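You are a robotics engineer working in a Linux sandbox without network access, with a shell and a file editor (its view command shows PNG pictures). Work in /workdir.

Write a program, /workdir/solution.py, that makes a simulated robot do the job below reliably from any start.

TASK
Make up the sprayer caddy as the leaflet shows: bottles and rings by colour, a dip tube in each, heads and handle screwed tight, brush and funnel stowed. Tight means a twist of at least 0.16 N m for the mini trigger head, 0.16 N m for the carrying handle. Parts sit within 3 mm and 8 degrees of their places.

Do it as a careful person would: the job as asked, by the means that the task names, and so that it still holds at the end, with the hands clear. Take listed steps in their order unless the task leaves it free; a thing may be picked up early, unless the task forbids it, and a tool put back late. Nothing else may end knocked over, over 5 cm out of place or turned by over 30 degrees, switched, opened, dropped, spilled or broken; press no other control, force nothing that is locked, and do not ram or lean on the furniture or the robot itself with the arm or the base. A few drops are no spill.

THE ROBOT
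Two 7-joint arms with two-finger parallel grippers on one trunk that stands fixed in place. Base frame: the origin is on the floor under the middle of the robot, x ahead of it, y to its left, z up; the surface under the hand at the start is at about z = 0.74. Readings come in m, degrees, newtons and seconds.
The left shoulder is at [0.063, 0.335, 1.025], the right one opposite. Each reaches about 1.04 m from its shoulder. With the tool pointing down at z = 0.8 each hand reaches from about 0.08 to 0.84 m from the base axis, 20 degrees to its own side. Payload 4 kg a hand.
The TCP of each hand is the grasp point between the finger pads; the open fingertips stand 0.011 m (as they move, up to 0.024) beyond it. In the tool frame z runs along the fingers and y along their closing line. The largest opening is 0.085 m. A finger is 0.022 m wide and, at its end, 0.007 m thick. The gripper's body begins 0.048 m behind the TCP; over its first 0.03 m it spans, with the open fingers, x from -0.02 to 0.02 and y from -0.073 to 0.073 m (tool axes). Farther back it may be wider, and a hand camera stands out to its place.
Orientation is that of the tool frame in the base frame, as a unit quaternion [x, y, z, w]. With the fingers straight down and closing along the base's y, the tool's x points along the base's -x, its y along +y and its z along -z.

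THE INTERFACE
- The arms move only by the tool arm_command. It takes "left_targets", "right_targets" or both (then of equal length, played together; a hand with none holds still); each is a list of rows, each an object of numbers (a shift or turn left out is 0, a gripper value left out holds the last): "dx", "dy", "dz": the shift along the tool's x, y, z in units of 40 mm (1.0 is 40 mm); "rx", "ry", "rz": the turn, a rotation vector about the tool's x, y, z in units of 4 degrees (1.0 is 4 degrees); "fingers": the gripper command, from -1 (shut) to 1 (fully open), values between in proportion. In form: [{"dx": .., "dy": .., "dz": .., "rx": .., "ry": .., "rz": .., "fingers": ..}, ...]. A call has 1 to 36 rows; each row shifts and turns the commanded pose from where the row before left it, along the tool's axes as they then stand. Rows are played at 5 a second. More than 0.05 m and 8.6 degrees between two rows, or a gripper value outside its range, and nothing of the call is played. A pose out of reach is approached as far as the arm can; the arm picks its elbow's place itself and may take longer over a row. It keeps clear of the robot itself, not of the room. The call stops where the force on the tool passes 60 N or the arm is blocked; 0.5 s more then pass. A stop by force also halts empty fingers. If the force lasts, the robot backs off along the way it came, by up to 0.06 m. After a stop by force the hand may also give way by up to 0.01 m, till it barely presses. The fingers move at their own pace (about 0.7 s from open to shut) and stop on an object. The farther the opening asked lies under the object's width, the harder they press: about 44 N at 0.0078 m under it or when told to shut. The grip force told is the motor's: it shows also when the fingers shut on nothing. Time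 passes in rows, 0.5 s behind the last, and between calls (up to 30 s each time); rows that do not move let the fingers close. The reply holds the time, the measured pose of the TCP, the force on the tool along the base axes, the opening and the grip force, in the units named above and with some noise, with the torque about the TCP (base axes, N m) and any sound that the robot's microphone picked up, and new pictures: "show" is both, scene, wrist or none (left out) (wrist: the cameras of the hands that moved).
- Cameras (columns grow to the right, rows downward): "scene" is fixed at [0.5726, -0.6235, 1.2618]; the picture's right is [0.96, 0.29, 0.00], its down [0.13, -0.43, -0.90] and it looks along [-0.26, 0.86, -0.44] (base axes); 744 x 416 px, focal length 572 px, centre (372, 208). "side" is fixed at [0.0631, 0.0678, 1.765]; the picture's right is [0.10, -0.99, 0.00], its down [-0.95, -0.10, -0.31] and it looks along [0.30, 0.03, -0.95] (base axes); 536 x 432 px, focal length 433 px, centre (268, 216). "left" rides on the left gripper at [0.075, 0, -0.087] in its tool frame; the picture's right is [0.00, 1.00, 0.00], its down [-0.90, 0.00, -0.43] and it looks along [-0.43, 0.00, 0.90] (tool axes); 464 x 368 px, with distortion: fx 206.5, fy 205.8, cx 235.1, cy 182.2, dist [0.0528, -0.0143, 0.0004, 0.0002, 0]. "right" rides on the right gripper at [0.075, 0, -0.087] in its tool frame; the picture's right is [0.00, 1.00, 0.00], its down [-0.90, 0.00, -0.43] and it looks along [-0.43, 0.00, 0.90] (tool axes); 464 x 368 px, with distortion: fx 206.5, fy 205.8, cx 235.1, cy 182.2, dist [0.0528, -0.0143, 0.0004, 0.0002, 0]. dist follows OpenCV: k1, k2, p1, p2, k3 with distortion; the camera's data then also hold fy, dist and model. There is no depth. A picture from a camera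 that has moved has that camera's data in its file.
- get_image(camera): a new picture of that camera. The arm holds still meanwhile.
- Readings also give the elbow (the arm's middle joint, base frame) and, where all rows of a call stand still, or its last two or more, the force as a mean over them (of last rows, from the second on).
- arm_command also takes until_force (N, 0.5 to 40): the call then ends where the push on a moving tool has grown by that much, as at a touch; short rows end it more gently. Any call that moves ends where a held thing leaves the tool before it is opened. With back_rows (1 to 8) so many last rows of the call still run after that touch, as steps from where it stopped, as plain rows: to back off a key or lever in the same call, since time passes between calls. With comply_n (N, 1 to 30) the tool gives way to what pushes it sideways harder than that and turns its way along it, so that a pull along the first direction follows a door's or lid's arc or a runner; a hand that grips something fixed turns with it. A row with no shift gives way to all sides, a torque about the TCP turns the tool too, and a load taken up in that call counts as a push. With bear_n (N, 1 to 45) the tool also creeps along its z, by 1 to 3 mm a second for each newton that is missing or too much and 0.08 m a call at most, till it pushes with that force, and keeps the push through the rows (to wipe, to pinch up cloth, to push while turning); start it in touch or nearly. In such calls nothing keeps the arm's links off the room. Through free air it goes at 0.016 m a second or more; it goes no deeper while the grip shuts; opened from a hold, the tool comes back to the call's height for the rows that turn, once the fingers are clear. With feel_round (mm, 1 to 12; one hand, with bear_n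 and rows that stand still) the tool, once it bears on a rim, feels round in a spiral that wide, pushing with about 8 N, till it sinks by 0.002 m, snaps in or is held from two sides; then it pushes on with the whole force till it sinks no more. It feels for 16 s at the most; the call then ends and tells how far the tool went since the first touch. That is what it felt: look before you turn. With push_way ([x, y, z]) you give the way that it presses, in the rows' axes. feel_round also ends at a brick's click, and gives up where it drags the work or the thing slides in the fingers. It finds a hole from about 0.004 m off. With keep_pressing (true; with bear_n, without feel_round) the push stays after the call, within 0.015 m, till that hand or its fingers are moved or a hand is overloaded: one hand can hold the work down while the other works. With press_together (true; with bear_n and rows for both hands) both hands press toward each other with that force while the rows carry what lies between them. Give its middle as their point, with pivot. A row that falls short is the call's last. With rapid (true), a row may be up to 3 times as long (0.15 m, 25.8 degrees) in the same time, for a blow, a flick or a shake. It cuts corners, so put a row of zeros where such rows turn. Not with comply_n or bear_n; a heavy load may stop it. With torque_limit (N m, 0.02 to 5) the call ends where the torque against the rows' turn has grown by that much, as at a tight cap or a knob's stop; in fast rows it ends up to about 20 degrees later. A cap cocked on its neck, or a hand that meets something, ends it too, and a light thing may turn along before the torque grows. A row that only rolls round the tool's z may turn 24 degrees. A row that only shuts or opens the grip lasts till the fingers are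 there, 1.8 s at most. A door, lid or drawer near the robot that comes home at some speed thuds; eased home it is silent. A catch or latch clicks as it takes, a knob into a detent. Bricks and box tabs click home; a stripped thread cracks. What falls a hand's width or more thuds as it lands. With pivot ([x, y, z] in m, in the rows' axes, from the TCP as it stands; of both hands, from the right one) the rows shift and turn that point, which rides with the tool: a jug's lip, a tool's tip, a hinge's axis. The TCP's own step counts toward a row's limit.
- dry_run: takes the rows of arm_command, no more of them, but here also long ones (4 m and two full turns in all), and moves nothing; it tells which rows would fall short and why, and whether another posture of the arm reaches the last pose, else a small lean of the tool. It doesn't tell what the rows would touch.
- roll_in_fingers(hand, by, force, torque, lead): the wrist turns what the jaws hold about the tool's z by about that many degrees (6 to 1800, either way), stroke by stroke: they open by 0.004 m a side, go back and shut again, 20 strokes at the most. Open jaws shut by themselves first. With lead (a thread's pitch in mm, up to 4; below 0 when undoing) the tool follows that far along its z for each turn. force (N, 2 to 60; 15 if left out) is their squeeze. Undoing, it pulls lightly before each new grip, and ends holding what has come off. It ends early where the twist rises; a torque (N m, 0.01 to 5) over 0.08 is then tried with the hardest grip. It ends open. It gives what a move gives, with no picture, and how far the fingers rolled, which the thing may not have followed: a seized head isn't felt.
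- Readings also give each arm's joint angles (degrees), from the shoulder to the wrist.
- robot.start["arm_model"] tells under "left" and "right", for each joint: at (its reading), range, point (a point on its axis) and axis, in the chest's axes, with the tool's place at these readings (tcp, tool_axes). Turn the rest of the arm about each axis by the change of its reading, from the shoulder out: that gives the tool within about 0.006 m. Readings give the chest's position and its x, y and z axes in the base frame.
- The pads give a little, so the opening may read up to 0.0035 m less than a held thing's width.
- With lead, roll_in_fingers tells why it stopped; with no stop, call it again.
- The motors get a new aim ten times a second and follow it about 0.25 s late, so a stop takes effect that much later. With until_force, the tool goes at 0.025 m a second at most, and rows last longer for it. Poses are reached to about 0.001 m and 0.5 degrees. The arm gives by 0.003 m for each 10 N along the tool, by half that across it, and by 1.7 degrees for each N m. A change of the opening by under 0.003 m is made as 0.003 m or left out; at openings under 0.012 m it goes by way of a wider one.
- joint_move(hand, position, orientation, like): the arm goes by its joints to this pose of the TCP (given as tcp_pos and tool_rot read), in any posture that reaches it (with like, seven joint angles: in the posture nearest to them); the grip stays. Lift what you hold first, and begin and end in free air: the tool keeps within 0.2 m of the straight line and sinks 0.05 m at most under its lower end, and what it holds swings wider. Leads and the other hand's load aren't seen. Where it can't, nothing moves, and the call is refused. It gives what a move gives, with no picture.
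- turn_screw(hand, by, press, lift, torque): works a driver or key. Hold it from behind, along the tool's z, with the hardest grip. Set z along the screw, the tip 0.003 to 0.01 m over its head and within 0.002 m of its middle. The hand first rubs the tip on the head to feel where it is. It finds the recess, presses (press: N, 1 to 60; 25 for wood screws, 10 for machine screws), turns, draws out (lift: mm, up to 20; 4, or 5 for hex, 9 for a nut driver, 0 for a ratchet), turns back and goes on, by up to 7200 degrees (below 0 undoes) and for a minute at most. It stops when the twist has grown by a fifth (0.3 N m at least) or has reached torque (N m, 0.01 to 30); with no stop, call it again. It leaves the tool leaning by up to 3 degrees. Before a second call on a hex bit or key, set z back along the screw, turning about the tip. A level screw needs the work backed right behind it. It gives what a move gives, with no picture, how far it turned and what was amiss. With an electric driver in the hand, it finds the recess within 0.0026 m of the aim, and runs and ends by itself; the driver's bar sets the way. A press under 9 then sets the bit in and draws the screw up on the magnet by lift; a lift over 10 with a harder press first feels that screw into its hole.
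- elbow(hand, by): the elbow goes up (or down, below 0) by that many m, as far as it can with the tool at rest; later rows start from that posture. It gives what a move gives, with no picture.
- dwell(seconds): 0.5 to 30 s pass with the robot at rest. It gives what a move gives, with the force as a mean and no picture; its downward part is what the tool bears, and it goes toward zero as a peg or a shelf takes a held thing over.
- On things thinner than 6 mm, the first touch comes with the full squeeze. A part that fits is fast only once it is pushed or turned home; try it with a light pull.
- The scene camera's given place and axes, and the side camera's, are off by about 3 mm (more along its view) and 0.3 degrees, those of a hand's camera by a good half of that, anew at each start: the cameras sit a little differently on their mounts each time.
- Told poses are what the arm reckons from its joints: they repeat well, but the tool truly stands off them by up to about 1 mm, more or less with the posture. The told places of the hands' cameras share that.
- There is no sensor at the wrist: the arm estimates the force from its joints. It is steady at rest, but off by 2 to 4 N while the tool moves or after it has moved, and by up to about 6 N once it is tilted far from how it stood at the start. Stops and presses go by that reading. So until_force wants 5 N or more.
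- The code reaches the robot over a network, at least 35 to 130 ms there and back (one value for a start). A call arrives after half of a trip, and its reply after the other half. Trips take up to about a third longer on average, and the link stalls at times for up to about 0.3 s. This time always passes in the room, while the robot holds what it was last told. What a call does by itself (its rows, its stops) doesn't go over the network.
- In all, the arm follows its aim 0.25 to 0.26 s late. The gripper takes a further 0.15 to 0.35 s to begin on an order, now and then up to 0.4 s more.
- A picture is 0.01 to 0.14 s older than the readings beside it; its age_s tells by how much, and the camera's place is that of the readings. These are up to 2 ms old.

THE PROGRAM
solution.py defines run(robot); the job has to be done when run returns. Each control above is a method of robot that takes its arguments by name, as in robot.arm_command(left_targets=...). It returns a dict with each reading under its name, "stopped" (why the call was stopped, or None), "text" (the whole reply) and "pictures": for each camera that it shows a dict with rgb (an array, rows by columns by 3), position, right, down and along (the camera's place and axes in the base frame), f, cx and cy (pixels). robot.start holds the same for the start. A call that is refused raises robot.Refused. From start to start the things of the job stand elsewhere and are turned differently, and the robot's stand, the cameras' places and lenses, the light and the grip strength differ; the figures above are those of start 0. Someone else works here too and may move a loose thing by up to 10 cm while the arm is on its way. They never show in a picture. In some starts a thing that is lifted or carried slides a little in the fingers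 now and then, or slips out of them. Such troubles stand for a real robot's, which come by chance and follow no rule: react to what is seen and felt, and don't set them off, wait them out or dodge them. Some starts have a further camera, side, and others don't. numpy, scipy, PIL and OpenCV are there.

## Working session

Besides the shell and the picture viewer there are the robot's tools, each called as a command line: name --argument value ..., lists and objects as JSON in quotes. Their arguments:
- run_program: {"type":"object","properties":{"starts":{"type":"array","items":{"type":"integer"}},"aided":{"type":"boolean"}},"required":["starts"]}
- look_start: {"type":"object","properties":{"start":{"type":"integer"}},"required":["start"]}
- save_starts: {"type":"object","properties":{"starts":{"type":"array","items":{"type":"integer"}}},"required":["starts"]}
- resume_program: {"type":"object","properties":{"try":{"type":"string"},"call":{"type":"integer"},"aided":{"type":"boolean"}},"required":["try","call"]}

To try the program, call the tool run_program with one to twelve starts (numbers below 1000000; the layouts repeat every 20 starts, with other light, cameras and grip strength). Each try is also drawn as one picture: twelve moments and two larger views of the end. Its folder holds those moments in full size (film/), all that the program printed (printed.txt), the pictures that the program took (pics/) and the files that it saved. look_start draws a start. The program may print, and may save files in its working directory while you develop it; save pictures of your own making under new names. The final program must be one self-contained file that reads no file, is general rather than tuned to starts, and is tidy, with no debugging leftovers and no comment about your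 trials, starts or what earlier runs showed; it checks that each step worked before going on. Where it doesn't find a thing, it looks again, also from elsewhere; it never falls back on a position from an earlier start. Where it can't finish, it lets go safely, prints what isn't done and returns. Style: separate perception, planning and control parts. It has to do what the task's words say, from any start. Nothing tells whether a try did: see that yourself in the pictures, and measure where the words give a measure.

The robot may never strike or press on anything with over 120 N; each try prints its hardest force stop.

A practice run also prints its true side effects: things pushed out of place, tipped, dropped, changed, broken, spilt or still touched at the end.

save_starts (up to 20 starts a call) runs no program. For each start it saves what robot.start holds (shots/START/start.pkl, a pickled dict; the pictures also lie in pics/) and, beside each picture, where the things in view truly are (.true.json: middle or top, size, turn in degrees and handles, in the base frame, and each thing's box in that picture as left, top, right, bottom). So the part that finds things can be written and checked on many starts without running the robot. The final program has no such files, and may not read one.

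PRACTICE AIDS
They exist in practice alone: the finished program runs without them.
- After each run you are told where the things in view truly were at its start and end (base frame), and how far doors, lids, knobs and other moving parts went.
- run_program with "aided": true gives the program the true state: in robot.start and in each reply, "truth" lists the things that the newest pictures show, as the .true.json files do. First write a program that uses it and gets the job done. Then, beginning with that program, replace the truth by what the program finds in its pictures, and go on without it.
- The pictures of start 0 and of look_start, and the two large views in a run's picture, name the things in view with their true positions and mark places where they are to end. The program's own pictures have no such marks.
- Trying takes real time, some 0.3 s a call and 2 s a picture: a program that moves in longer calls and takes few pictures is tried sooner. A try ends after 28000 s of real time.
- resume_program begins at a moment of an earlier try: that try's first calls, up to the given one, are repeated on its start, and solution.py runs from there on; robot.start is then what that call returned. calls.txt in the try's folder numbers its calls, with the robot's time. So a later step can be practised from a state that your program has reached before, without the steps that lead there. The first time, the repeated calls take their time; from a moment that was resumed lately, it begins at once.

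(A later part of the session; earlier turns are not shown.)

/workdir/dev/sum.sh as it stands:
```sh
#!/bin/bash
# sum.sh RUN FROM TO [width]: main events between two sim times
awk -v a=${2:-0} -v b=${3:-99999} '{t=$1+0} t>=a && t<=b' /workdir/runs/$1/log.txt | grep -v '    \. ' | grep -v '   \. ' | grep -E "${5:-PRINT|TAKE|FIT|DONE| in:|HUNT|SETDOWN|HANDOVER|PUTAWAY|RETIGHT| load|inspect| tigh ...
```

```bash
cd /workdir; sed -n 84,108p src/f3_skills.py; cat src/e3_plan.py
```

```text
            if (difference(part, planned, stop.place) > 0.02
                    or not self.planner(part, least_room - 1.2 * MM).complete(stop, stop.rise, [stop.way])):
                raise Moved(part.name)

        self.pilot.park(OTHER[hand])
        self.body.grip(hand, stop.opening)
        views = self.pilot.overlook(hand, stop.backed_off, stop.tool[:3, 3])
        self.review(views, part.centre)
        for _ in range(3):
            follow_part()
            self.pilot.travel(hand, stop.backed_off)
            views = views[:1] + [self.pilot.look(hand)]
            self.review(views, part.centre)
            if difference(part, stop.place, part.pose) < 4 * MM:
                break
        follow_part()
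        if abs(self.body.opening(hand) - stop.opening) > 2 * MM:
            self.body.grip(hand, stop.opening)
        self.pilot.creep(hand, stop.backed_off)
        self.body.move(hand, stop.tool, step=0.005, until_force=TOUCH)
        if gap(self.body.tool(hand), stop.tool) > 2.5 * MM or not self.close_on(hand, stop.grasp):
            self.let_go(hand, stop.opening)
            raise Trouble(f"the {hand} hand did not get hold of the {part.name}")
        self.grasp = stop.grasp

# ======================================================================================
# Planning: bringing a part from where it is to where it belongs
# ======================================================================================

BACK_OFF = 0.045        # how far from a grasp the open hand stands before it goes in
HOVER = 0.006           # how far over its slot's mouth a part is lined up
TIGHTENING = dict(left=1, right=-1)     # the way the last joint goes while it tightens a thread
MEETING_POINTS = np.array([[0.46, 0.03, 1.01], [0.52, 0.0, 1.03], [0.44, -0.04, 1.04]])


@dataclass(eq=False)
class Stop:
    """A hand at a resting part, to take it or to leave it there."""
    hand: str
    grasp: Grasp
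    place: np.ndarray           # the part's pose
    cost: float
    opening: float = None       # of the hand while it comes or goes empty
    rise: float = None          # the part moves straight up or down by this much
    way: np.ndarray = None      # and above that, by this vector from or to the open
    in_slot: bool = False

    @property
    def tool(self):
        return self.place @ self.grasp.tool

    @property
    def backed_off(self):
        return advanced(self.tool, -BACK_OFF)

    @property
    def lifted(self):
        return shifted(self.tool, self.rise * Z)

    @property
    def clear(self):
        return shifted(self.lifted, self.way)


@dataclass(eq=False)
class Meeting:
    """One hand passing a part to the other."""
    taker: str
    grasp: Grasp                # the taker's
    place: np.ndarray           # the part's pose
    cost: float


@dataclass
class Plan:
    """How a whole way to the slot begins: the grip, and where the part goes from there."""
    cost: float = np.inf
    start: Stop = None
    step: object = None         # a Stop or a Meeting


def cheapest(options, default=None):
    return min(options, key=lambda option: option.cost, default=default)


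def are_near(tools, T):
    """For each tool pose, whether it is much the same as the given one."""
    alike = np.einsum("nij,ij->n", tools[:, :3, :3], T[:3, :3]) > 1 + 2 * np.cos(np.radians(25))
    return alike & (np.linalg.norm(tools[:, :3, 3] - T[:3, 3], axis=1) < 0.025)


@lru_cache(maxsize=4096)
def side_by_side(kind, held, grasp):
    """The ways in which a second hand can take its grasp while the first has the part, with their costs."""
    found = []
    giver, taker = (whole_hand(g.width + 0.014) for g in (held, grasp))
    for spin in spins(KINDS[kind].turns, 12):
        tool = spin @ grasp.tool
        room = FAR if angle_between(tool[:3, 2], held.tool[:3, 2]) > 60 else 0
        for giver_back, taker_back in ((0, 0), (0, 0.02), (0.02, 0), (0, BACK_OFF), (BACK_OFF, 0)):
            other = Thing("gripper", giver, advanced(held.tool, -giver_back))
            room = separation(taker, advanced(tool, -taker_back), [other], room)
        if room > 4 * MM:
            found.append((0.5 * ramp(room, 0.012, 0.004), Grasp(tool, grasp.width, grasp.cost, grasp.final)))
    return sorted(found, key=lambda entry: entry[0])


class Planner:
    """Chooses hands and grasps for one part: straight to its slot, by a handover, or by setting it down on the way."""

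    HANDOVER_COST, SET_DOWN_COST = 1.2, 1.8

    def __init__(self, arms, things, bench, joints, part, least_room=1.5 * MM, misses=()):
        self.arms, self.bench, self.joints, self.part, self.least_room = arms, bench, joints, part, least_room
        self.misses = misses        # tool poses at which a step has failed
        self.things = [thing for thing in things if thing is not part and not thing.hand]
        self.nodes = list(itertools.product(HANDS, grasps_of(part.kind)))
        self.spaces = {hand: Space(arms[hand], self.things, bench, arms[OTHER[hand]].trunk) for hand in HANDS}
        self.meetings = {}

    def complete(self, stop, rise, ways):
        """Checks the stop for room and works out how the hand comes and goes; False if there is too little."""
        space, grasp, tool = self.spaces[stop.hand], stop.grasp, stop.tool
        rooms = []
        for play in (0.007, 0.004):
            shape = whole_hand(grasp.width + 2 * play)
            room = space.room(shape, tool)
            if room > self.least_room:
                room = min([room] + [space.room(shape, advanced(tool, -BACK_OFF * k / 3)) for k in (1, 2, 3)])
            rooms.append((min(room, 3 * MM) + play / 4, room, grasp.width + 2 * play))
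            if room > 3 * MM:
                break
        _, room, stop.opening = max(rooms)
        if room < self.least_room:
            return False
        stop.rise = rise
        room = min([room] + [space.room(whole_hand(grasp.width), T) for T in line(tool, stop.lifted, 0.015)])
        load = self.part.at(invert(grasp.tool))
        for stop.way in ways if room > self.least_room else ():
            way_room = min(min(space.room(whole_hand(grasp.width), T), separation(load.shape, T @ load.pose, self.things))
                           for T in line(stop.lifted, stop.clear, 0.01))
            if way_room > self.least_room and space.arm.solve(stop.clear)[1][0] > 1:
                stop.cost += 0.6 * ramp(min(room, way_room), 5 * MM, 0) + 0.15 * (stop.opening < grasp.width + 0.01)
                return True
        return False

    def stops(self, nodes, places, rise, ways=(0.02 * Z,), preference=None):
        """For each (hand, grasp) that can work at one of the places, its best stop."""
        found = {}
        for hand in HANDS:
            arm, space = self.arms[hand], self.spaces[hand]
            options = [Stop(hand, grasp, place, grasp.cost) for owner, grasp in nodes if owner == hand for place in places]
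            options = [stop for stop in options if stop.tool[2, 2] < 0.1
                       and space.bounds(whole_hand(stop.grasp.width + 0.008), stop.tool) > self.least_room]
            if not options:
                continue
            tools = np.array([[stop.tool, stop.backed_off, shifted(stop.tool, (rise + 0.02) * Z)] for stop in options])
            q, margins = arm.solve(tools)
            elbow_room = space.elbow_room(q).reshape(-1, 3).min(axis=1)
            q, margins = q.reshape(-1, 3, 7), margins.reshape(-1, 3).min(axis=1)
            good = (margins > 1) & (elbow_room > 0.012) & (np.ptp(q, axis=1).max(axis=1) < 60)
            costs = 0.4 * ramp(margins, 14, 0) + 0.2 * (1 + tools[:, 0, 2, 2]) + 0.3 * ramp(elbow_room, 0.035, 0.012)
            costs += 0.4 * ramp(np.abs(tools[:, 0, 1, 3] - arm.shoulder[1]), 0.45, 0.7)
            costs += preference(options, q[:, 0]) if preference else np.abs(q[:, 0, 6] - self.joints[hand][6]) / 1200
            costs += 0.3 * sum(are_near(tools[:, 0], miss) for miss in self.misses) ** 2
            for k in np.flatnonzero(good)[np.argsort(costs[good])]:
                stop, node = options[k], (hand, options[k].grasp)
                stop.cost += costs[k]
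                rivals = found.get(node, [])
                if len(rivals) < 3 and all(stop.cost < rival.cost - 0.1 for rival in rivals) and self.complete(stop, rise, ways):
                    found[node] = rivals + [stop]
        return {node: cheapest(stops) for node, stops in found.items()}

    def picks(self, nodes, place):
        """The stops at which the part can be taken from a place and lifted free of what it rests in."""
        heights = np.arange(0.012, 0.13, 0.004)
        free = (h for h in heights if separation(self.part.shape, shifted(place, h * Z), self.things) > 4 * MM)
        return self.stops(nodes, place @ spins(KINDS[self.part.kind].turns), next(free, heights[-1]) + 4 * MM)

    def fittings(self, slot, seat, nodes):
        """The stops at which the part can go into its slot."""
        ways = [0.02 * Z]
        if slot.fit.slide:
            ways = [0.07 * Z, 0.07 * seat[:3, 1] * np.sign(slot.spot[1]) + 0.01 * Z]
        elif slot.kind == "handle":
            sides = sorted((sign * axis for axis in seat[:3, :2].T for sign in (1, -1)), key=lambda side: side @ [1, 0.5, 0])
            ways = [0.1 * Z] + [0.12 * side + 0.01 * Z for side in sides[:2]]

        def room_to_tighten(options, q):
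            """The last joint should have far to go, and a nozzle or the handle's bar should end up clear of the holes."""
            costs = np.abs(q[:, 6] + 130 * TIGHTENING[options[0].hand]) / 1000
            ends = np.array([heading(seat[:3, :2].T @ stop.place[:3, 0]) for stop in options]) - slot.fit.winding
            if slot.kind == "handle":
                return costs + 0.8 * ramp(np.abs(wrap(ends - 5, 180)), 10, 70)
            hole = np.array(BRUSH_HOLE if slot.spot[1] > 0 else FUNNEL_HOLE) * MM
            return costs + 0.4 * ramp(np.abs(wrap(ends - 25 - heading(hole - slot.spot))), 100, 50)

        ends = self.stops([node for node in nodes if node[1].final],
                          shifted(seat, slot.fit.slide * Z) @ spins(4 if slot.kind == "bottle" else 0),
                          slot.fit.depth - slot.fit.slide + HOVER, ways, room_to_tighten if slot.fit.thread else None)
        for stop in ends.values():
            stop.in_slot = True
        return ends

    def meeting(self, giver, held, grasp):
        """Where in the air the other hand can take the part over with the grasp; None if nowhere."""
        taker, best = OTHER[giver], None
        for tightness, turned_grasp in side_by_side(self.part.kind, held, grasp)[:4]:
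            grasps = {giver: held, taker: turned_grasp}
            across = unit(grasps["right"].tool[:3, 2] - grasps["left"].tool[:3, 2])
            middle = (held.tool[:3, 3] + turned_grasp.tool[:3, 3]) / 2
            turns = [turn(Z, yaw) @ turn(X, lean) @ turn(Y, roll) @ swing(across, Y)
                     for yaw in (0, -25, 25) for lean in (0, -20, 20) for roll in range(0, 360, 20)]
            places = np.array([pose(point - R @ middle, R) for R in turns for point in MEETING_POINTS
                               if max(R[2] @ g.tool[:3, 2] for g in grasps.values()) < 0.1]).reshape(-1, 4, 4)
            if not len(places):
                continue
            costs, postures = np.full(len(places), tightness), {}
            for hand, g in grasps.items():
                postures[hand], margins = self.arms[hand].solve(places @ g.tool)
                costs += 0.3 * ramp(margins, 30, 8) + 0.15 * (1 + (places @ g.tool)[:, 2, 2]) + 99 * (margins < 8)
                costs += np.abs(postures[hand][:, 6] - self.joints[hand][6]) / 2000
            for k in np.argsort(costs)[:12]:
                if costs[k] < (best.cost if best else 9) and self.can_meet(places[k], grasps, {h: postures[h][k] for h in HANDS}):
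                    best = Meeting(taker, turned_grasp, places[k], costs[k])
                    break
        return best

    def can_meet(self, place, grasps, postures):
        for hand, other in OTHER.items():
            arm, tool = self.arms[hand], place @ grasps[hand].tool
            space = Space(arm, self.things, self.bench, self.arms[other].balls(postures[other])[0])
            tools = [tool, advanced(tool, -BACK_OFF - 0.02)]
            q, margins = arm.solve(tools)
            if (margins.min() < 4 or space.elbow_room(q).min() < FAR
                    or min(space.room(whole_hand(grasps[hand].width + 0.014), T) for T in tools) < FAR):
                return False
        return separation(self.part.shape, place, self.things) >= FAR

    def connect(self, starts, ends):
        """The cheapest way from a start to an end, both given by (hand, grasp), with one handover at most."""
        best = cheapest((Plan(starts[node].cost + ends[node].cost, starts[node], ends[node])
                         for node in starts if node in ends), Plan())
        pairs = [(start.cost + end.cost + self.HANDOVER_COST, start, end)
                 for start, end in itertools.product(starts.values(), ends.values()) if start.hand != end.hand]
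        for cost, start, end in sorted(pairs, key=lambda pair: pair[0])[:80]:
            if cost < best.cost - 0.3:
                key = start.hand, start.grasp, end.grasp
                if key not in self.meetings:
                    self.meetings[key] = self.meeting(*key)
                if self.meetings[key] and cost + self.meetings[key].cost < best.cost:
                    best = Plan(cost + self.meetings[key].cost, start, self.meetings[key])
        return best

    def from_rest(self, place, ends):
        """The picks at a place, and the best plan that begins with one of them."""
        starts = self.picks(list(ends), place)
        if cheapest((Plan(starts[node].cost + ends[node].cost) for node in starts), Plan()).cost > self.HANDOVER_COST + 0.3:
            starts |= self.picks([node for node in self.nodes if node not in ends], place)
        return starts, self.connect(starts, ends)

    def free_spots(self, count):
        """Points on the table with much room round them, the roomiest first."""
        edge, wall = self.bench.bears_from, self.bench.wall
        spots = box(np.arange(edge + 0.07, 0.66, 0.015), np.arange(-0.1, wall - 0.08, 0.015), [TABLE])
        room = np.minimum(0.1, np.minimum(wall - 0.04 - spots[:, 1], spots[:, 0] - edge - 0.02))
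        for thing, height in itertools.product(self.things, (0.01, 0.1)):
            room = np.minimum(room, thing.shape.distance(carry(invert(thing.pose), spots + height * Z)))
        room -= 0.05 * np.linalg.norm(spots[:, :2] - [0.45, 0.15], axis=1)
        chosen = []
        for spot in spots[np.argsort(-room)]:
            if len(chosen) < count and all(np.linalg.norm(spot - other) > 0.07 for other in chosen):
                chosen.append(spot)
        return chosen

    def set_downs(self, nodes, spots=3, sector=360):
        """Stops at which the part can be left on the table, grouped by spot, way of resting and sector of its heading."""
        kind, shape = KINDS[self.part.kind], self.part.shape
        for spot, up, first in itertools.product(self.free_spots(spots), kind.ups[:kind.steady], range(0, 360, sector)):
            places = []
            for yaw, spin in itertools.product(range(first, first + sector, 30), spins(1 if up[2] > 0.99 else kind.turns, 2)):
                R = turn(Z, yaw) @ swing(up, Z) @ spin[:3, :3]
                places.append(pose(spot - [*(R @ shape.centre)[:2], (shape.corners @ R[2]).min()], R))
            places = [place for place in places if separation(shape, place, self.things) > 0.015
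                      and carry(place, shape.corners)[:, 0].min() > self.bench.bears_from + 0.02]
            yield self.stops(nodes, places, 0.015)

    def detour(self, starts, ends):
        """The cheapest plan that sets the part down and takes it up anew."""
        def by_way_of(stops, rival):
            first = cheapest((Plan(starts[node].cost + stop.cost + self.SET_DOWN_COST, starts[node], stop)
                              for node, stop in stops.items()), Plan())
            if first.cost >= rival.cost - 0.6:
                return rival
            first.cost += self.from_rest(first.step.place, ends)[1].cost
            return cheapest([rival, first])

        best = Plan()
        nodes = sorted(starts, key=lambda node: starts[node].cost)[:12]
        for stops in self.set_downs(nodes):
            best = by_way_of(stops, best)
        for stops in self.set_downs(nodes, 6, 60):
            if best.start:
                break
            best = by_way_of(stops, best)
        return best

    def plan(self, slot, seat, held=None, detours=True):
        """The plan for a resting part, or for one that is held with a grasp."""
        if held:
            node = self.part.hand, held
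            starts = {node: Stop(*node, None, 0.0)}
            best = self.connect(starts, self.fittings(slot, seat, [node]))
            if best.cost < held.cost + self.HANDOVER_COST:
                return best
            ends = self.fittings(slot, seat, self.nodes)
            best = cheapest([best, self.connect(starts, ends)])
        else:
            ends = self.fittings(slot, seat, self.nodes)
            starts, best = self.from_rest(self.part.pose, ends)
        if detours and ends and best.cost > self.HANDOVER_COST + self.SET_DOWN_COST + 0.5:
            best = cheapest([best, self.detour(starts, ends)])
        return best
```

```bash
cd /workdir; dev/sum.sh 031_start38 1130 1680 200
```

```text
1138s c688 u95  tight head from 125 turned 749 spin -14
1143s c693 u95  inspect head at the red pocket True m-0.32 s0.72 d[ 0.8 -1.2 -0.3] r[-1.4 -0.7  0. ]  v137 ov145
1143s c693 u95 DONE head at the red pocket
1143s c693 u97 TAKE head left tilt 1 w46 at [ 0.433  -0.1208  0.7744] cost 0.44 open 0.060 rise 0.016 0.0015
1170s c711 u99  load head m-0.13 s0.73 d[-0.1  0.8  1.2] r[ 0.2  0.2 -1.8] [  1.5 -22.1  19. ]  v141  px3.0 ov149
1170s c711 u100 SETDOWN head left tilt 20 w46 at [0.3586 0.2761 0.77  ] cost 0.55 open 0.060 rise 0.015
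1188s c718 u102  load head m-0.13 s0.72 d[ 0.1 -0.5  1.3] r[-0.3  1.2 -1.8] [  1.6 -23.4  19. ]  v143 SLID px2.1 ov150
1198s c722 u102 TAKE head right tilt 6 w27 at [0.3339 0.2848 0.7721] cost 0.58 open 0.041 rise 0.016 0.0015
1229s c737 u103  load head m0.17 s0.65 d[ 0.3  0.5 -0.9] r[ 0.7 -2.5  0.7] [ 3.4  0.5 16.3]  v146  px1.6 ov153
1229s c737 u103 HANDOVER head left [ 0.5203 -0.0122  1.0072] 0.18
1248s c746 u104  offered head m-0.01 s0.73 d[-8.9 -1.9 -1.1] r[-0.  -0.8  1.2] v148 ov154
1256s c751 u104 PRINT Trouble: the left hand did not get hold of the head.
1258s c753 u104 HANDOVER head left [ 0.5203 -0.0122  1.0072] 0.09
1269s c762 u104  offered head m-0.05 s0.72 d[-8.6 -1.4 -1. ] r[1.1 0.6 1. ] v150 ov155
1278s c767 u104 PRINT Trouble: the left hand did not get hold of the head.
1280s c769 u104 PUTAWAY head
1280s c769 u104 SETDOWN head right tilt 3 w27 at [0.3748 0.2534 0.7714] cost 0.49 open 0.041 rise 0.015
1295s c776 u106  load head m-0.27 s0.63 d[-0.2  1.9 -0.3] r[1.7 0.5 0.6] [ 2.8  1.9 16.9]  v152 SLID px3.0 ov156
1304s c780 u106 TAKE head right tilt 6 w27 at [0.374  0.2545 0.7721] cost 0.48 open 0.041 rise 0.016 0.0015
1323s c793 u108  load head m-0.28 s0.61 d[ 0.8  2.4 -0.8] r[ 0.7 -2.4 -3.4] [ 3.8  2.4 15.9]  v155  px3.7 ov159
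1323s c793 u108 HANDOVER head left [ 0.5214 -0.0122  1.0073] 0.11
1335s c802 u108  offered head m-0.04 s0.72 d[-7.9 -1.1 -1.6] r[ 2.4 -1.9 -1. ] v157 ov160
1343s c807 u108 PRINT Trouble: the left hand did not get hold of the head.
1345s c809 u108 HANDOVER head left [ 0.5214 -0.0122  1.0073] 0.09
1356s c818 u109  offered head m-0.06 s0.72 d[-8.4 -2.4 -1.8] r[ 2.3 -1.2  1.3] v159 ov161
1365s c823 u109 PRINT Trouble: the left hand did not get hold of the head.
1367s c825 u109 PUTAWAY head
1367s c825 u109 SETDOWN head right tilt 3 w27 at [0.3835 0.2625 0.771 ] cost 0.49 open 0.041 rise 0.015
1382s c833 u110  load head m-0.07 s0.64 d[-0.   2.2 -0.5] r[ 1.2 -1.2 -2.8] [ 3.   2.2 16.2]  v161 SLID px1.6 ov162
1391s c837 u111 TAKE head right tilt 6 w27 at [0.3821 0.2653 0.7721] cost 0.49 open 0.041 rise 0.016 0.0015
1408s c850 u112  load head m-0.09 s0.64 d[ 0.3  1.6 -0.2] r[-0.3 -1.  -1.9] [ 3.6  1.6 16.4]  v164  px2.1 ov165
1408s c850 u112 HANDOVER head left [ 0.4408 -0.0519  1.0168] 0.10
1419s c858 u112  offered head m0.02 s0.66 d[-7.9 -2.1 -2.2] r[-1.3 -3.7  0.5] v166 ov166
1428s c863 u112 PRINT Trouble: the left hand did not get hold of the head.
1430s c865 u112 HANDOVER head left [ 0.4408 -0.0519  1.0168] 0.09
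1441s c874 u113  offered head m0.05 s0.72 d[-8.7 -3.3 -2.3] r[-2.3 -2.7  2.5] v168 ov167
1450s c879 u113 PRINT Trouble: the left hand did not get hold of the head.
1452s c881 u113 PUTAWAY head
1452s c881 u113 SETDOWN head right tilt 5 w27 at [0.3607 0.2478 0.7716] cost 0.51 open 0.041 rise 0.015
1465s c888 u113  load head m-0.23 s0.63 d[ 1.2  1.5 -0.5] r[-0.3 -0.  -1.7] [ 4.4  1.5 16.1]  v170  px1.0 ov168
1473s c892 u114 TAKE head right tilt 6 w27 at [0.3616 0.2493 0.7721] cost 0.47 open 0.041 rise 0.016 0.0015
1492s c905 u115  load head m-0.24 s0.62 d[ 0.1  1.6 -0.3] r[-0.2 -1.5 -1.5] [ 3.2  1.6 16.2]  v173  px2.1 ov171
1492s c905 u115 HANDOVER head left [ 0.5208 -0.0122  1.0069] 0.12
1504s c914 u115  offered head m0.05 s0.73 d[-7.7  0.2 -3.8] r[-2.8 -6.  -4.6] v175 ov172
1513s c919 u115 PRINT Trouble: the left hand did not get hold of the head.
1516s c921 u115 PUTAWAY head
1516s c921 u115 SETDOWN head right tilt 4 w27 at [0.3466 0.2502 0.7713] cost 0.53 open 0.041 rise 0.015
1529s c928 u116  load head m-0.27 s0.63 d[0.2 1.3 0. ] r[-0.7 -0.8 -1.3] [ 3.3  1.3 16.5]  v177  px0.4 ov173
1537s c932 u116 TAKE handle left tilt 23 w14 at [0.5709 0.4163 0.7718] cost 0.17 open 0.028 rise 0.016 0.0015
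1579s c945 u118  load handle m0.49 s0.75 d[ 1.9  1.4 -2.9] r[ 0.2 -1.9 -1.2] [-70.9   1.4  41. ]  v179 SLID px6.4 ov175
1579s c945 u118 HANDOVER handle right [0.4396 0.0222 0.9396] 0.09
1594s c955 u118  offered handle m-0.01 s0.71 d[ 1.8 -3.6  0.2] r[0.6 0.  0.8] v181 ov176
1607s c963 u119  load handle m0.26 s0.65 d[-0.2  0.   1.4] r[ 0.1 -0.3 -0. ] [ -0.2   0.  156.9]  v182  px1.4 ov177
1607s c963 u119 FIT handle right tilt 0 w16 at [0.5159 0.1219 0.9384] cost 0.08 open 0.030 rise 0.020
1612s c966 u123 PRINT Trouble: no free route for the right hand.
1618s c968 u123 FIT handle right tilt 0 w16 at [0.5174 0.1255 0.9384] cost 0.25 open 0.030 rise 0.020
1634s c978 u124  load handle m0.24 s0.66 d[-0.6  0.7  1.3] r[ 0.1 -0.5  0.1] [ -0.6   0.7 156.8]  v185  px1.1 ov180
1649s c986 u125  in: handle True calls 8 d[-0.5 -1.2 -1.1] r[0.3 0.1 0.2] seat [0.5188 0.1253 0.7815]
```

```bash
cd /workdir; awk '{t=$1+0} t>=1198 && t<=1280' runs/031_start38/log.txt | cut -c1-260; cat dev/ov.py
```

```text
1198s c722 u102    . arm_c l 5 {'until_force': 12.0} [0.3644 0.2612 0.8108] F [1.5, -1.2, -1.0] Mz -0.21 w 0.0604 0.1 q [  30   32    4  119   18   43 -127]
1198s c722 u102 TAKE head right tilt 6 w27 at [0.3339 0.2848 0.7721] cost 0.58 open 0.041 rise 0.016 0.0015
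1200s c723 u102    . arm_c l 3  [0.3642 0.2612 0.8956] F [2.3, -1.0, -0.6] Mz -0.14 w 0.0604 0.0 q [  29   22    4  115   15   58 -123]
1207s c724 u102    . joint l 0  [0.56   0.3452 1.4205] F [2.4, -1.5, -2.7] Mz 0.09 w 0.0604 0.0 q [ 0  0  3 56 -3 74  3]
1208s c725 u102    . arm_c r 1  [ 0.5599 -0.345   1.42  ] F [-0.6, -1.4, -0.3] Mz 0.05 w 0.0409 0.0 q [ 0  0  4 56 -3 74  4]
1212s c726 u102    . joint r 0  [0.2507 0.2845 0.8935] F [-1.6, 0.4, 0.9] Mz 0.03 w 0.0409 0.1 q [ 70  55  -1  46  -5  80 -69]
1213s c727 u102    . arm_c r 2  [0.2507 0.2844 0.8936] F [-1.6, 0.4, 0.9] Mz 0.03 w 0.0409 0.0 q [ 70  55  -1  46  -5  80 -69]
1213s c728 u103  recheck head True m-0.33 s0.74 d[0. 0. 0.] r[0. 0. 0.]  v144 ov151
1219s c729 u103    . arm_c r 12 {'until_force': 12.0} [0.3382 0.2848 0.8172] F [-0.3, 0.2, 0.0] Mz -0.11 w 0.0409 0.0 q [ 63  66  -1  38  -5  79 -62]
1220s c730 u103    . arm_c r 2  [0.3379 0.2849 0.8175] F [-0.4, 0.1, 0.0] Mz -0.12 w 0.0409 0.0 q [ 63  66  -1  38  -5  79 -62]
1220s c731 u103  recheck head True m-0.06 s0.72 d[2.2 0.4 0.2] r[ 2.2 -1.4 -1.2]  v145 ov152
1222s c732 u103    . arm_c r 1 {'until_force': 12.0} [0.3394 0.2826 0.8169] F [-0.4, 0.0, 1.5] Mz 0.01 w 0.0409 0.0 q [ 63  62   0  45  -4  72 -63]
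1225s c733 u103    . arm_c r 9 {'until_force': 7.0} [0.3367 0.2846 0.7728] F [-1.0, -0.8, -0.1] Mz -0.12 w 0.0409 0.3 q [ 63  65   0  47  -5  67 -63]
1226s c734 u103    . arm_c r 1  [0.3356 0.2849 0.7725] F [0.3, 0.2, 0.2] Mz -0.08 w 0.0272 18.5 q [ 64  65   0  48  -5  67 -63]
1228s c735 u103    . arm_c r 5 {'until_force': 12.0} [0.3356 0.2843 0.8085] F [0.9, -0.5, 0.8] Mz -0.13 w 0.0272 19.4 q [ 64  63   0  46  -5  71 -63]
1229s c736 u103    . arm_c r 2  [0.3353 0.2847 0.8082] F [0.9, -0.6, 0.8] Mz -0.12 w 0.0272 18.6 q [ 64  63   0  46  -5  71 -63]
1229s c737 u103  load head m0.17 s0.65 d[ 0.3  0.5 -0.9] r[ 0.7 -2.5  0.7] [ 3.4  0.5 16.3]  v146  px1.6 ov153
1229s c737 u103 HANDOVER head left [ 0.5203 -0.0122  1.0072] 0.18
1231s c738 u103    . arm_c r 5  [0.3357 0.2849 0.9422] F [-1.1, 0.8, -0.8] Mz -0.05 w 0.0272 18.9 q [ 64  58   0  31  -5  91 -65]
1240s c739 u103    . joint r 0  [ 0.5204 -0.0261  1.0159] F [-0.8, 1.5, -2.1] Mz -0.17 w 0.0272 18.9 q [  8  29  -3  93 -52  61 109]
1242s c740 u103    . arm_c l 1  [0.5601 0.3449 1.4202] F [3.0, -1.6, -1.9] Mz 0.19 w 0.0325 0.1 q [ 0  0  3 56 -3 74  3]
1245s c741 u103    . arm_c l 10  [0.4594 0.0762 1.0929] F [2.3, -0.7, -0.8] Mz -0.05 w 0.0325 0.1 q [ -1  15  -7  98 -48  70  13]
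1246s c742 u103    . arm_c l 2  [0.4603 0.0762 1.0929] F [1.8, -0.8, -0.8] Mz 0.05 w 0.0325 0.0 q [ -1  16  -7  98 -48  70  13]
1247s c744 u103    . arm_c l 2  [0.5208 0.0583 1.0751] F [1.2, 0.6, -1.3] Mz 0.06 w 0.0325 0.0 q [  1  24  -7  88 -47  69  11]
1248s c745 u103    . arm_c l 2  [0.5203 0.0582 1.0748] F [0.9, 0.8, -1.3] Mz 0.13 w 0.0325 0.1 q [  1  24  -7  88 -47  68  11]
1248s c746 u104  offered head m-0.01 s0.73 d[-8.9 -1.9 -1.1] r[-0.  -0.8  1.2] v148 ov154
1249s c747 u104    . arm_c l 1 {'until_force': 12.0} [0.5212 0.0535 1.0688] F [1.0, -0.1, -0.1] Mz 0.11 w 0.0325 0.2 q [  1  26  -7  88 -48  69  11]
1251s c748 u104    . arm_c l 5 {'until_force': 12.0} [0.5198 0.0208 1.0373] F [1.3, -0.1, -0.8] Mz -0.03 w 0.0325 0.0 q [  4  28  -8  90 -49  63  12]
1252s c749 u104    . arm_c l 1  [0.5198 0.0211 1.0374] F [1.1, 0.7, -0.8] Mz -0.01 w 0.0236 23.3 q [  4  28  -8  90 -49  62  13]
1253s c750 u104    . arm_c l 1  [0.5198 0.021  1.0375] F [1.1, 0.3, -0.8] Mz 0.01 w 0.0329 0.1 q [  4  28  -8  90 -49  62  13]
1256s c751 u104    . arm_c l 5 {'until_force': 12.0} [0.5207 0.0543 1.0688] F [2.4, -1.3, -2.0] Mz -0.32 w 0.0325 0.0 q [  1  26  -7  88 -48  69  12]
1256s c751 u104 PRINT Trouble: the left hand did not get hold of the head.
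1257s c752 u104    . arm_c l 2  [0.5208 0.0542 1.0685] F [2.3, -1.3, -2.1] Mz -0.32 w 0.0325 0.0 q [  1  26  -7  88 -48  69  12]
1258s c753 u104    . arm_c r 2  [ 0.5204 -0.026   1.0162] F [-0.7, -0.8, 0.0] Mz -0.16 w 0.0268 19.0 q [  8  28  -3  93 -52  61 109]
1258s c753 u104 HANDOVER head left [ 0.5203 -0.0122  1.0072] 0.09
1261s c754 u104    . arm_c l 11  [0.5581 0.3438 1.4194] F [2.1, 0.4, -1.0] Mz 0.05 w 0.0325 0.0 q [ 0  0  3 57 -2 73  3]
1261s c754 u104     . off [-1.9 -1.2 -0.6]
1262s c755 u104    . arm_c r 1  [ 0.5202 -0.027   1.0162] F [0.7, -0.3, -1.9] Mz -0.05 w 0.0268 18.5 q [  8  28  -3  94 -53  60 109]
1263s c756 u104    . arm_c l 1  [0.5581 0.3439 1.4196] F [2.1, 0.4, -0.8] Mz 0.04 w 0.0325 0.1 q [ 0  0  3 57 -2 73  3]
1266s c757 u104    . arm_c l 10  [0.4599 0.0769 1.0927] F [0.7, 0.0, -0.7] Mz 0.14 w 0.0325 0.1 q [  1  15  -4  98 -49  70  14]
1266s c758 u104    . arm_c l 2  [0.4603 0.0777 1.0925] F [0.6, -0.1, -0.6] Mz 0.11 w 0.0325 0.1 q [  1  15  -4  98 -49  70  14]
1268s c760 u104    . arm_c l 2  [0.5203 0.0601 1.0759] F [1.1, -0.2, -3.0] Mz -0.19 w 0.0325 0.0 q [  3  24  -4  88 -48  69  12]
1268s c760 u104     . off [0.3 1.2 0.8]
1269s c761 u104    . arm_c l 2  [0.52   0.0608 1.076 ] F [0.9, 0.0, -3.3] Mz -0.17 w 0.0325 0.0 q [  3  24  -4  88 -48  70  12]
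1269s c761 u104     . off [-0.1  1.5  0.7]
1269s c762 u104  offered head m-0.05 s0.72 d[-8.6 -1.4 -1. ] r[1.1 0.6 1. ] v150 ov155
1270s c763 u104    . arm_c l 2 {'until_force': 12.0} [0.5206 0.0513 1.0695] F [1.0, 1.1, -1.9] Mz -0.11 w 0.0325 0.1 q [  4  25  -4  88 -48  69  10]
1273s c764 u104    . arm_c l 5 {'until_force': 12.0} [0.5194 0.0185 1.0381] F [1.2, 0.9, -1.1] Mz -0.01 w 0.0325 0.1 q [  7  28  -5  90 -50  63  11]
1275s c765 u104    . arm_c l 1  [0.5199 0.0184 1.0383] F [-0.4, 2.5, -1.7] Mz -0.03 w 0.0236 24.1 q [  7  28  -5  90 -49  63  11]
1276s c766 u104    . arm_c l 1  [0.5205 0.0177 1.039 ] F [0.7, 0.4, -1.6] Mz -0.07 w 0.0325 0.0 q [  7  28  -5  89 -49  63  11]
1278s c767 u104    . arm_c l 5 {'until_force': 12.0} [0.5217 0.0495 1.0706] F [0.6, -1.5, -2.5] Mz -0.09 w 0.0325 0.0 q [  4  26  -4  87 -47  70   9]
1278s c767 u104 PRINT Trouble: the left hand did not get hold of the head.
1279s c768 u104    . arm_c l 2  [0.5216 0.049  1.0705] F [0.7, -1.3, -2.6] Mz -0.1 w 0.0325 0.1 q [  4  26  -4  87 -47  70   9]
1280s c769 u104    . arm_c r 2  [ 0.5197 -0.0265  1.0162] F [-0.5, -1.5, -2.5] Mz -0.07 w 0.0268 18.9 q [  8  28  -3  94 -53  60 109]
1280s c769 u104 PUTAWAY head
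1280s c769 u104 SETDOWN head right tilt 3 w27 at [0.3748 0.2534 0.7714] cost 0.49 open 0.041 rise 0.015
import sys,glob,cv2,numpy as np
# ov.py RUN numbers... [RUN numbers...] -> v/m.png
ims=[]
for a in sys.argv[1:]:
    if '_' in a: d=sorted(glob.glob(f'/workdir/runs/{a}'))[0]; continue
    lo,hi=(a.split('-')*2)[:2] if '-' not in a else a.split('-')
    ims+=[cv2.imread(f) for n in range(int(lo),int(hi)+1) for f in glob.glob(f'{d}/ov/{n:03d}.jpg')]
n=min(6,len(ims)); ims+=[ims[0]*0]*(-len(ims)%n)
im=np.vstack([np.hstack(ims[i:i+n]) for i in range(0,len(ims),n)])
if len(ims)>12: im=cv2.resize(im,None,fx=.8,fy=.8,interpolation=cv2.INTER_AREA)
cv2.imwrite('/workdir/v/m.png',im)
```

```bash
cd /workdir; cat src/e2_grasps.py; grep -n "def head" -A32 src/b2_parts.py
```

```text
# ======================================================================================
# Planning: grasps
# ======================================================================================

@dataclass(eq=False)
class Grasp:
    tool: np.ndarray    # the tool's pose in the part's frame
    width: float
    cost: float
    final: bool         # whether the part can be fitted with it


def pinches(width, edge, tilts, sides=(0,), end=1, overlap=6.0, offset=0.0, cost=0.0, final=False):
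    """Grasps across a part's z axis, given in millimetres.

    The fingers come from the top (end 1) or the bottom (end -1), lean by the tilt, and reach as far as the edge.
    Coming from the side, they pass the axis by the overlap. The offset moves them along their closing line.
    """
    grasps = []
    for tilt, side, flip in itertools.product(tilts, sides, (1, -1)):
        radial, closing = turn(Z, side).T[:2]
        sin, cos = np.sin(np.radians(tilt)), np.cos(np.radians(tilt))
        approach, across = sin * radial - end * cos * Z, cos * radial + end * sin * Z
        corner = np.interp(tilt, [0, 15, 45, 70, 90], [-11, -5, 0, overlap / 2, overlap]) * radial + edge * Z
        tcp = (corner + 11 * across + offset * closing) * MM - fingertip(width * MM) * approach
        axes = np.array([np.cross(flip * closing, approach), flip * closing, approach]).T
        grasps.append(Grasp(pose(tcp, axes), width * MM, cost + (tilt / 100 if final else 0), final))
    return grasps


def clamps(width, middle, closing, overlap=4.0, cost=0.0):
    """Grasps from both sides (y) of a part, closing along its x or z through a point, given in millimetres."""
    grasps = []
    for side, lean, flip in itertools.product((1, -1), (0, 20, -20, 40, -40), (1, -1)):
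        approach = turn(closing, lean) @ (side * Y)
        tcp = (np.array(middle) + overlap * approach) * MM - fingertip(width * MM) * approach
        axes = np.array([np.cross(flip * closing, approach), flip * closing, approach]).T
        grasps.append(Grasp(pose(tcp, axes), width * MM, cost + abs(lean) / 200, False))
    return grasps


def shows_end(shape, grasp):
    """How much the hand's own camera sees of the end of the part that goes in first."""
    end = shape.corners[shape.corners[:, 2] < shape.low[2] + 4 * MM]
    in_tool = carry(invert(grasp.tool), end)
    in_camera = carry(invert(CAMERA), in_tool)
    seen = np.abs(in_camera[:, 1]) < 0.8 * in_camera[:, 2]
    seen &= ~hand_shape(round(grasp.width, 3), False).hides(CAMERA[:3, 3], in_tool)
    return (seen & ~shape.hides(carry(grasp.tool, CAMERA[:3, 3]), end)).mean()


@lru_cache(maxsize=None)
def grasps_of(kind):
    around = range(0, 360, 30)
    if kind == "bottle":
        grasps = (pinches(42, 48, (0, 15, 30, 45), final=True)
                  + pinches(19.4, 84, (0, 15, 30), sides=(0, 30, 60), cost=0.6, final=True)
                  + pinches(42, 8, (70, 90), overlap=10, cost=0.2) + pinches(42, 30, (70, 90), overlap=10, end=-1, cost=0.2))
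    elif kind == "ring":
        grasps = pinches(32, 1.8, (0, 10, 20, 30, 45), final=True)
    elif kind == "tube":
        grasps = (pinches(12, 87.5, (0, 12, 24, 36), final=True) + pinches(12, 87.5, (60, 90), overlap=4, cost=0.3)
                  + pinches(13, 82, (60, 90), end=-1, overlap=4, cost=0.3) + pinches(4.2, 25, (90,), overlap=2, cost=0.5))
    elif kind == "brush":
        grasps = (pinches(14.7, 80, (0, 15, 30, 45, 60), final=True) + pinches(14.7, 88, (30, 45, 60), cost=0.3, final=True)
                  + pinches(11.8, 10, (70, 90), overlap=4, cost=0.2) + pinches(11.8, 45, (45, 70), end=-1, overlap=4, cost=0.2))
    elif kind == "funnel":
        grasps = (pinches(44, 55, (0, 20, 40, 60), final=True) + pinches(4.6, 56, (0,), offset=19.7, cost=0.3, final=True)
                  + pinches(44, 55, (90,), overlap=8, cost=0.2) + pinches(8.6, 26, (45, 70, 90), end=-1, overlap=4, cost=0.3)
                  + pinches(44, 68, (45, 70), end=-1, cost=0.4))
    elif kind == "handle":
        grasps = pinches(16.2, 131, (0,), final=True) + pinches(16.2, 131, (25, 45), sides=(0, 180), cost=0.3)
        for edge in (40, 65, 90):
            grasps += pinches(14, edge, (50, 70, 90), around, cost=abs(edge - 65) / 200)
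            grasps += pinches(14, edge + 22, (50, 70), around, end=-1, cost=abs(edge - 65) / 200)
    else:
        grasps = (pinches(18.4, 29, (0,), final=True)
                  + pinches(18.4, 29, (25, 45, 70, 90), sides=(0, 180), overlap=10, cost=0.4)
                  + pinches(27, 8, (45, 70, 90), range(0, 360, 15), end=-1, overlap=7, cost=0.25)
                  + pinches(27, 14, (0, 25, 45, 70, 90), range(0, 360, 15), end=-1, overlap=7)
                  + pinches(27, 11, (70, 90), range(0, 360, 15), end=-1, overlap=3, cost=0.35)
                  + pinches(27, 1, (45, 70), around, overlap=7, cost=0.3)
                  + clamps(45.8, (2, 0, 22.9), Z, cost=0.3) + clamps(49.5, (9.8, 0, 38), X, cost=0.5))
    shape = shape_of(kind, "red")
    part = [Thing(kind, shape, np.eye(4))]
    grasps = [grasp for grasp in grasps if grasp.width < 5 * MM and kind == "funnel"
              or separation(whole_hand(grasp.width + 0.008), grasp.tool, part) > 1 * MM]
    shown = {grasp: shows_end(shape, grasp) for grasp in grasps if grasp.final}
    for grasp, share in shown.items():
        grasp.cost += 0.7 * ramp(share / max(shown.values()), 0.65, 0.1)
    return grasps
48:def head_shape(_):
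49-    """The collar's opening is at the origin; the nozzle points along x."""
50-    body = mirrored((-10.4, 6.5, 28.6), (-12.3, 6.5, 36.8), (-5.3, 6.5, 43.1), (24.5, 6.1, 41.5), (24.5, 6.1, 36.4),
51-                    (11.5, 6.5, 30))
52-    nozzle = lathe((5.2, 25), (5.2, 33.5), (4.2, 34.5), sides=16)[:, ::-1] + [0, 0, 38.6]
53-    trigger = mirrored((17.7, 4.6, 28.2), (24.1, 4.6, 31.5), (30, 4.6, 9.3), (26.4, 4.6, 9.3))
54-    seam = [disc(13, 13), disc(12.15, 14)]      # both sides of the dark gap over the collar
55-    return Shape([Solid(lathe((13.8, 0), (13.8, 12.5), (13.3, 13)), "white"), Solid(lathe((12.1, 13), (12.1, 25.5)), "white"),
56-                  Solid(rounded(body, 2.7), "white"), Solid(nozzle, "black"), Solid(trigger, "black")],
57-                 [disc(10.5, 0), *seam], 4.5)
58-
59-
60-def handle_shape(_):
61-    """The foot is at the origin; the bar lies along x."""
62-    return Shape([Solid(lathe((19, 0), (19, 5), sides=32), "black"), Solid(lathe((9.5, 5), (7, 30)), "black"),
63-                  Solid(lathe((7, 30), (7, 134)), "black"),
64-                  Solid(rounded(box((-27.8, 27.8), (-3.9, 3.9), (137, 145.8)), 4.2), "black")], [disc(4.5, 0)], 6)
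65-
66-
67-def rack_shape(_):
68-    wide = (-25, 25)
69-    blocks = [box((-26.5, 222), (-35, 35), (0, 8)), box((-26.5, 69.5), wide, (8, 30.5)),
70-              box((69.5, 222), wide, (85, 94.6)), box((69.5, 77), wide, (8, 85)), box((214.5, 222), wide, (8, 85))]
71-    return Shape([Solid(block, "wood") for block in blocks], spacing=14)
72-
73-
74-def board_shape(_):
75-    pegs = [Solid(lathe((8.7, 10), (8.7, 20), sides=16) + [x, 0, 0], "wood") for x in PEGS]
76-    return Shape([Solid(box((-119.5, 119.5), (-25, 25), (0, 10)), "wood")] + pegs, spacing=10)
77-
78-
79-def leaflet_shape(_):
80-    """The middle of the lower edge is at the origin; the card leans back along x."""
```

```bash
cd /workdir; python3 dev/ov.py 031_start38 149-160
```

```text
(no output)
```

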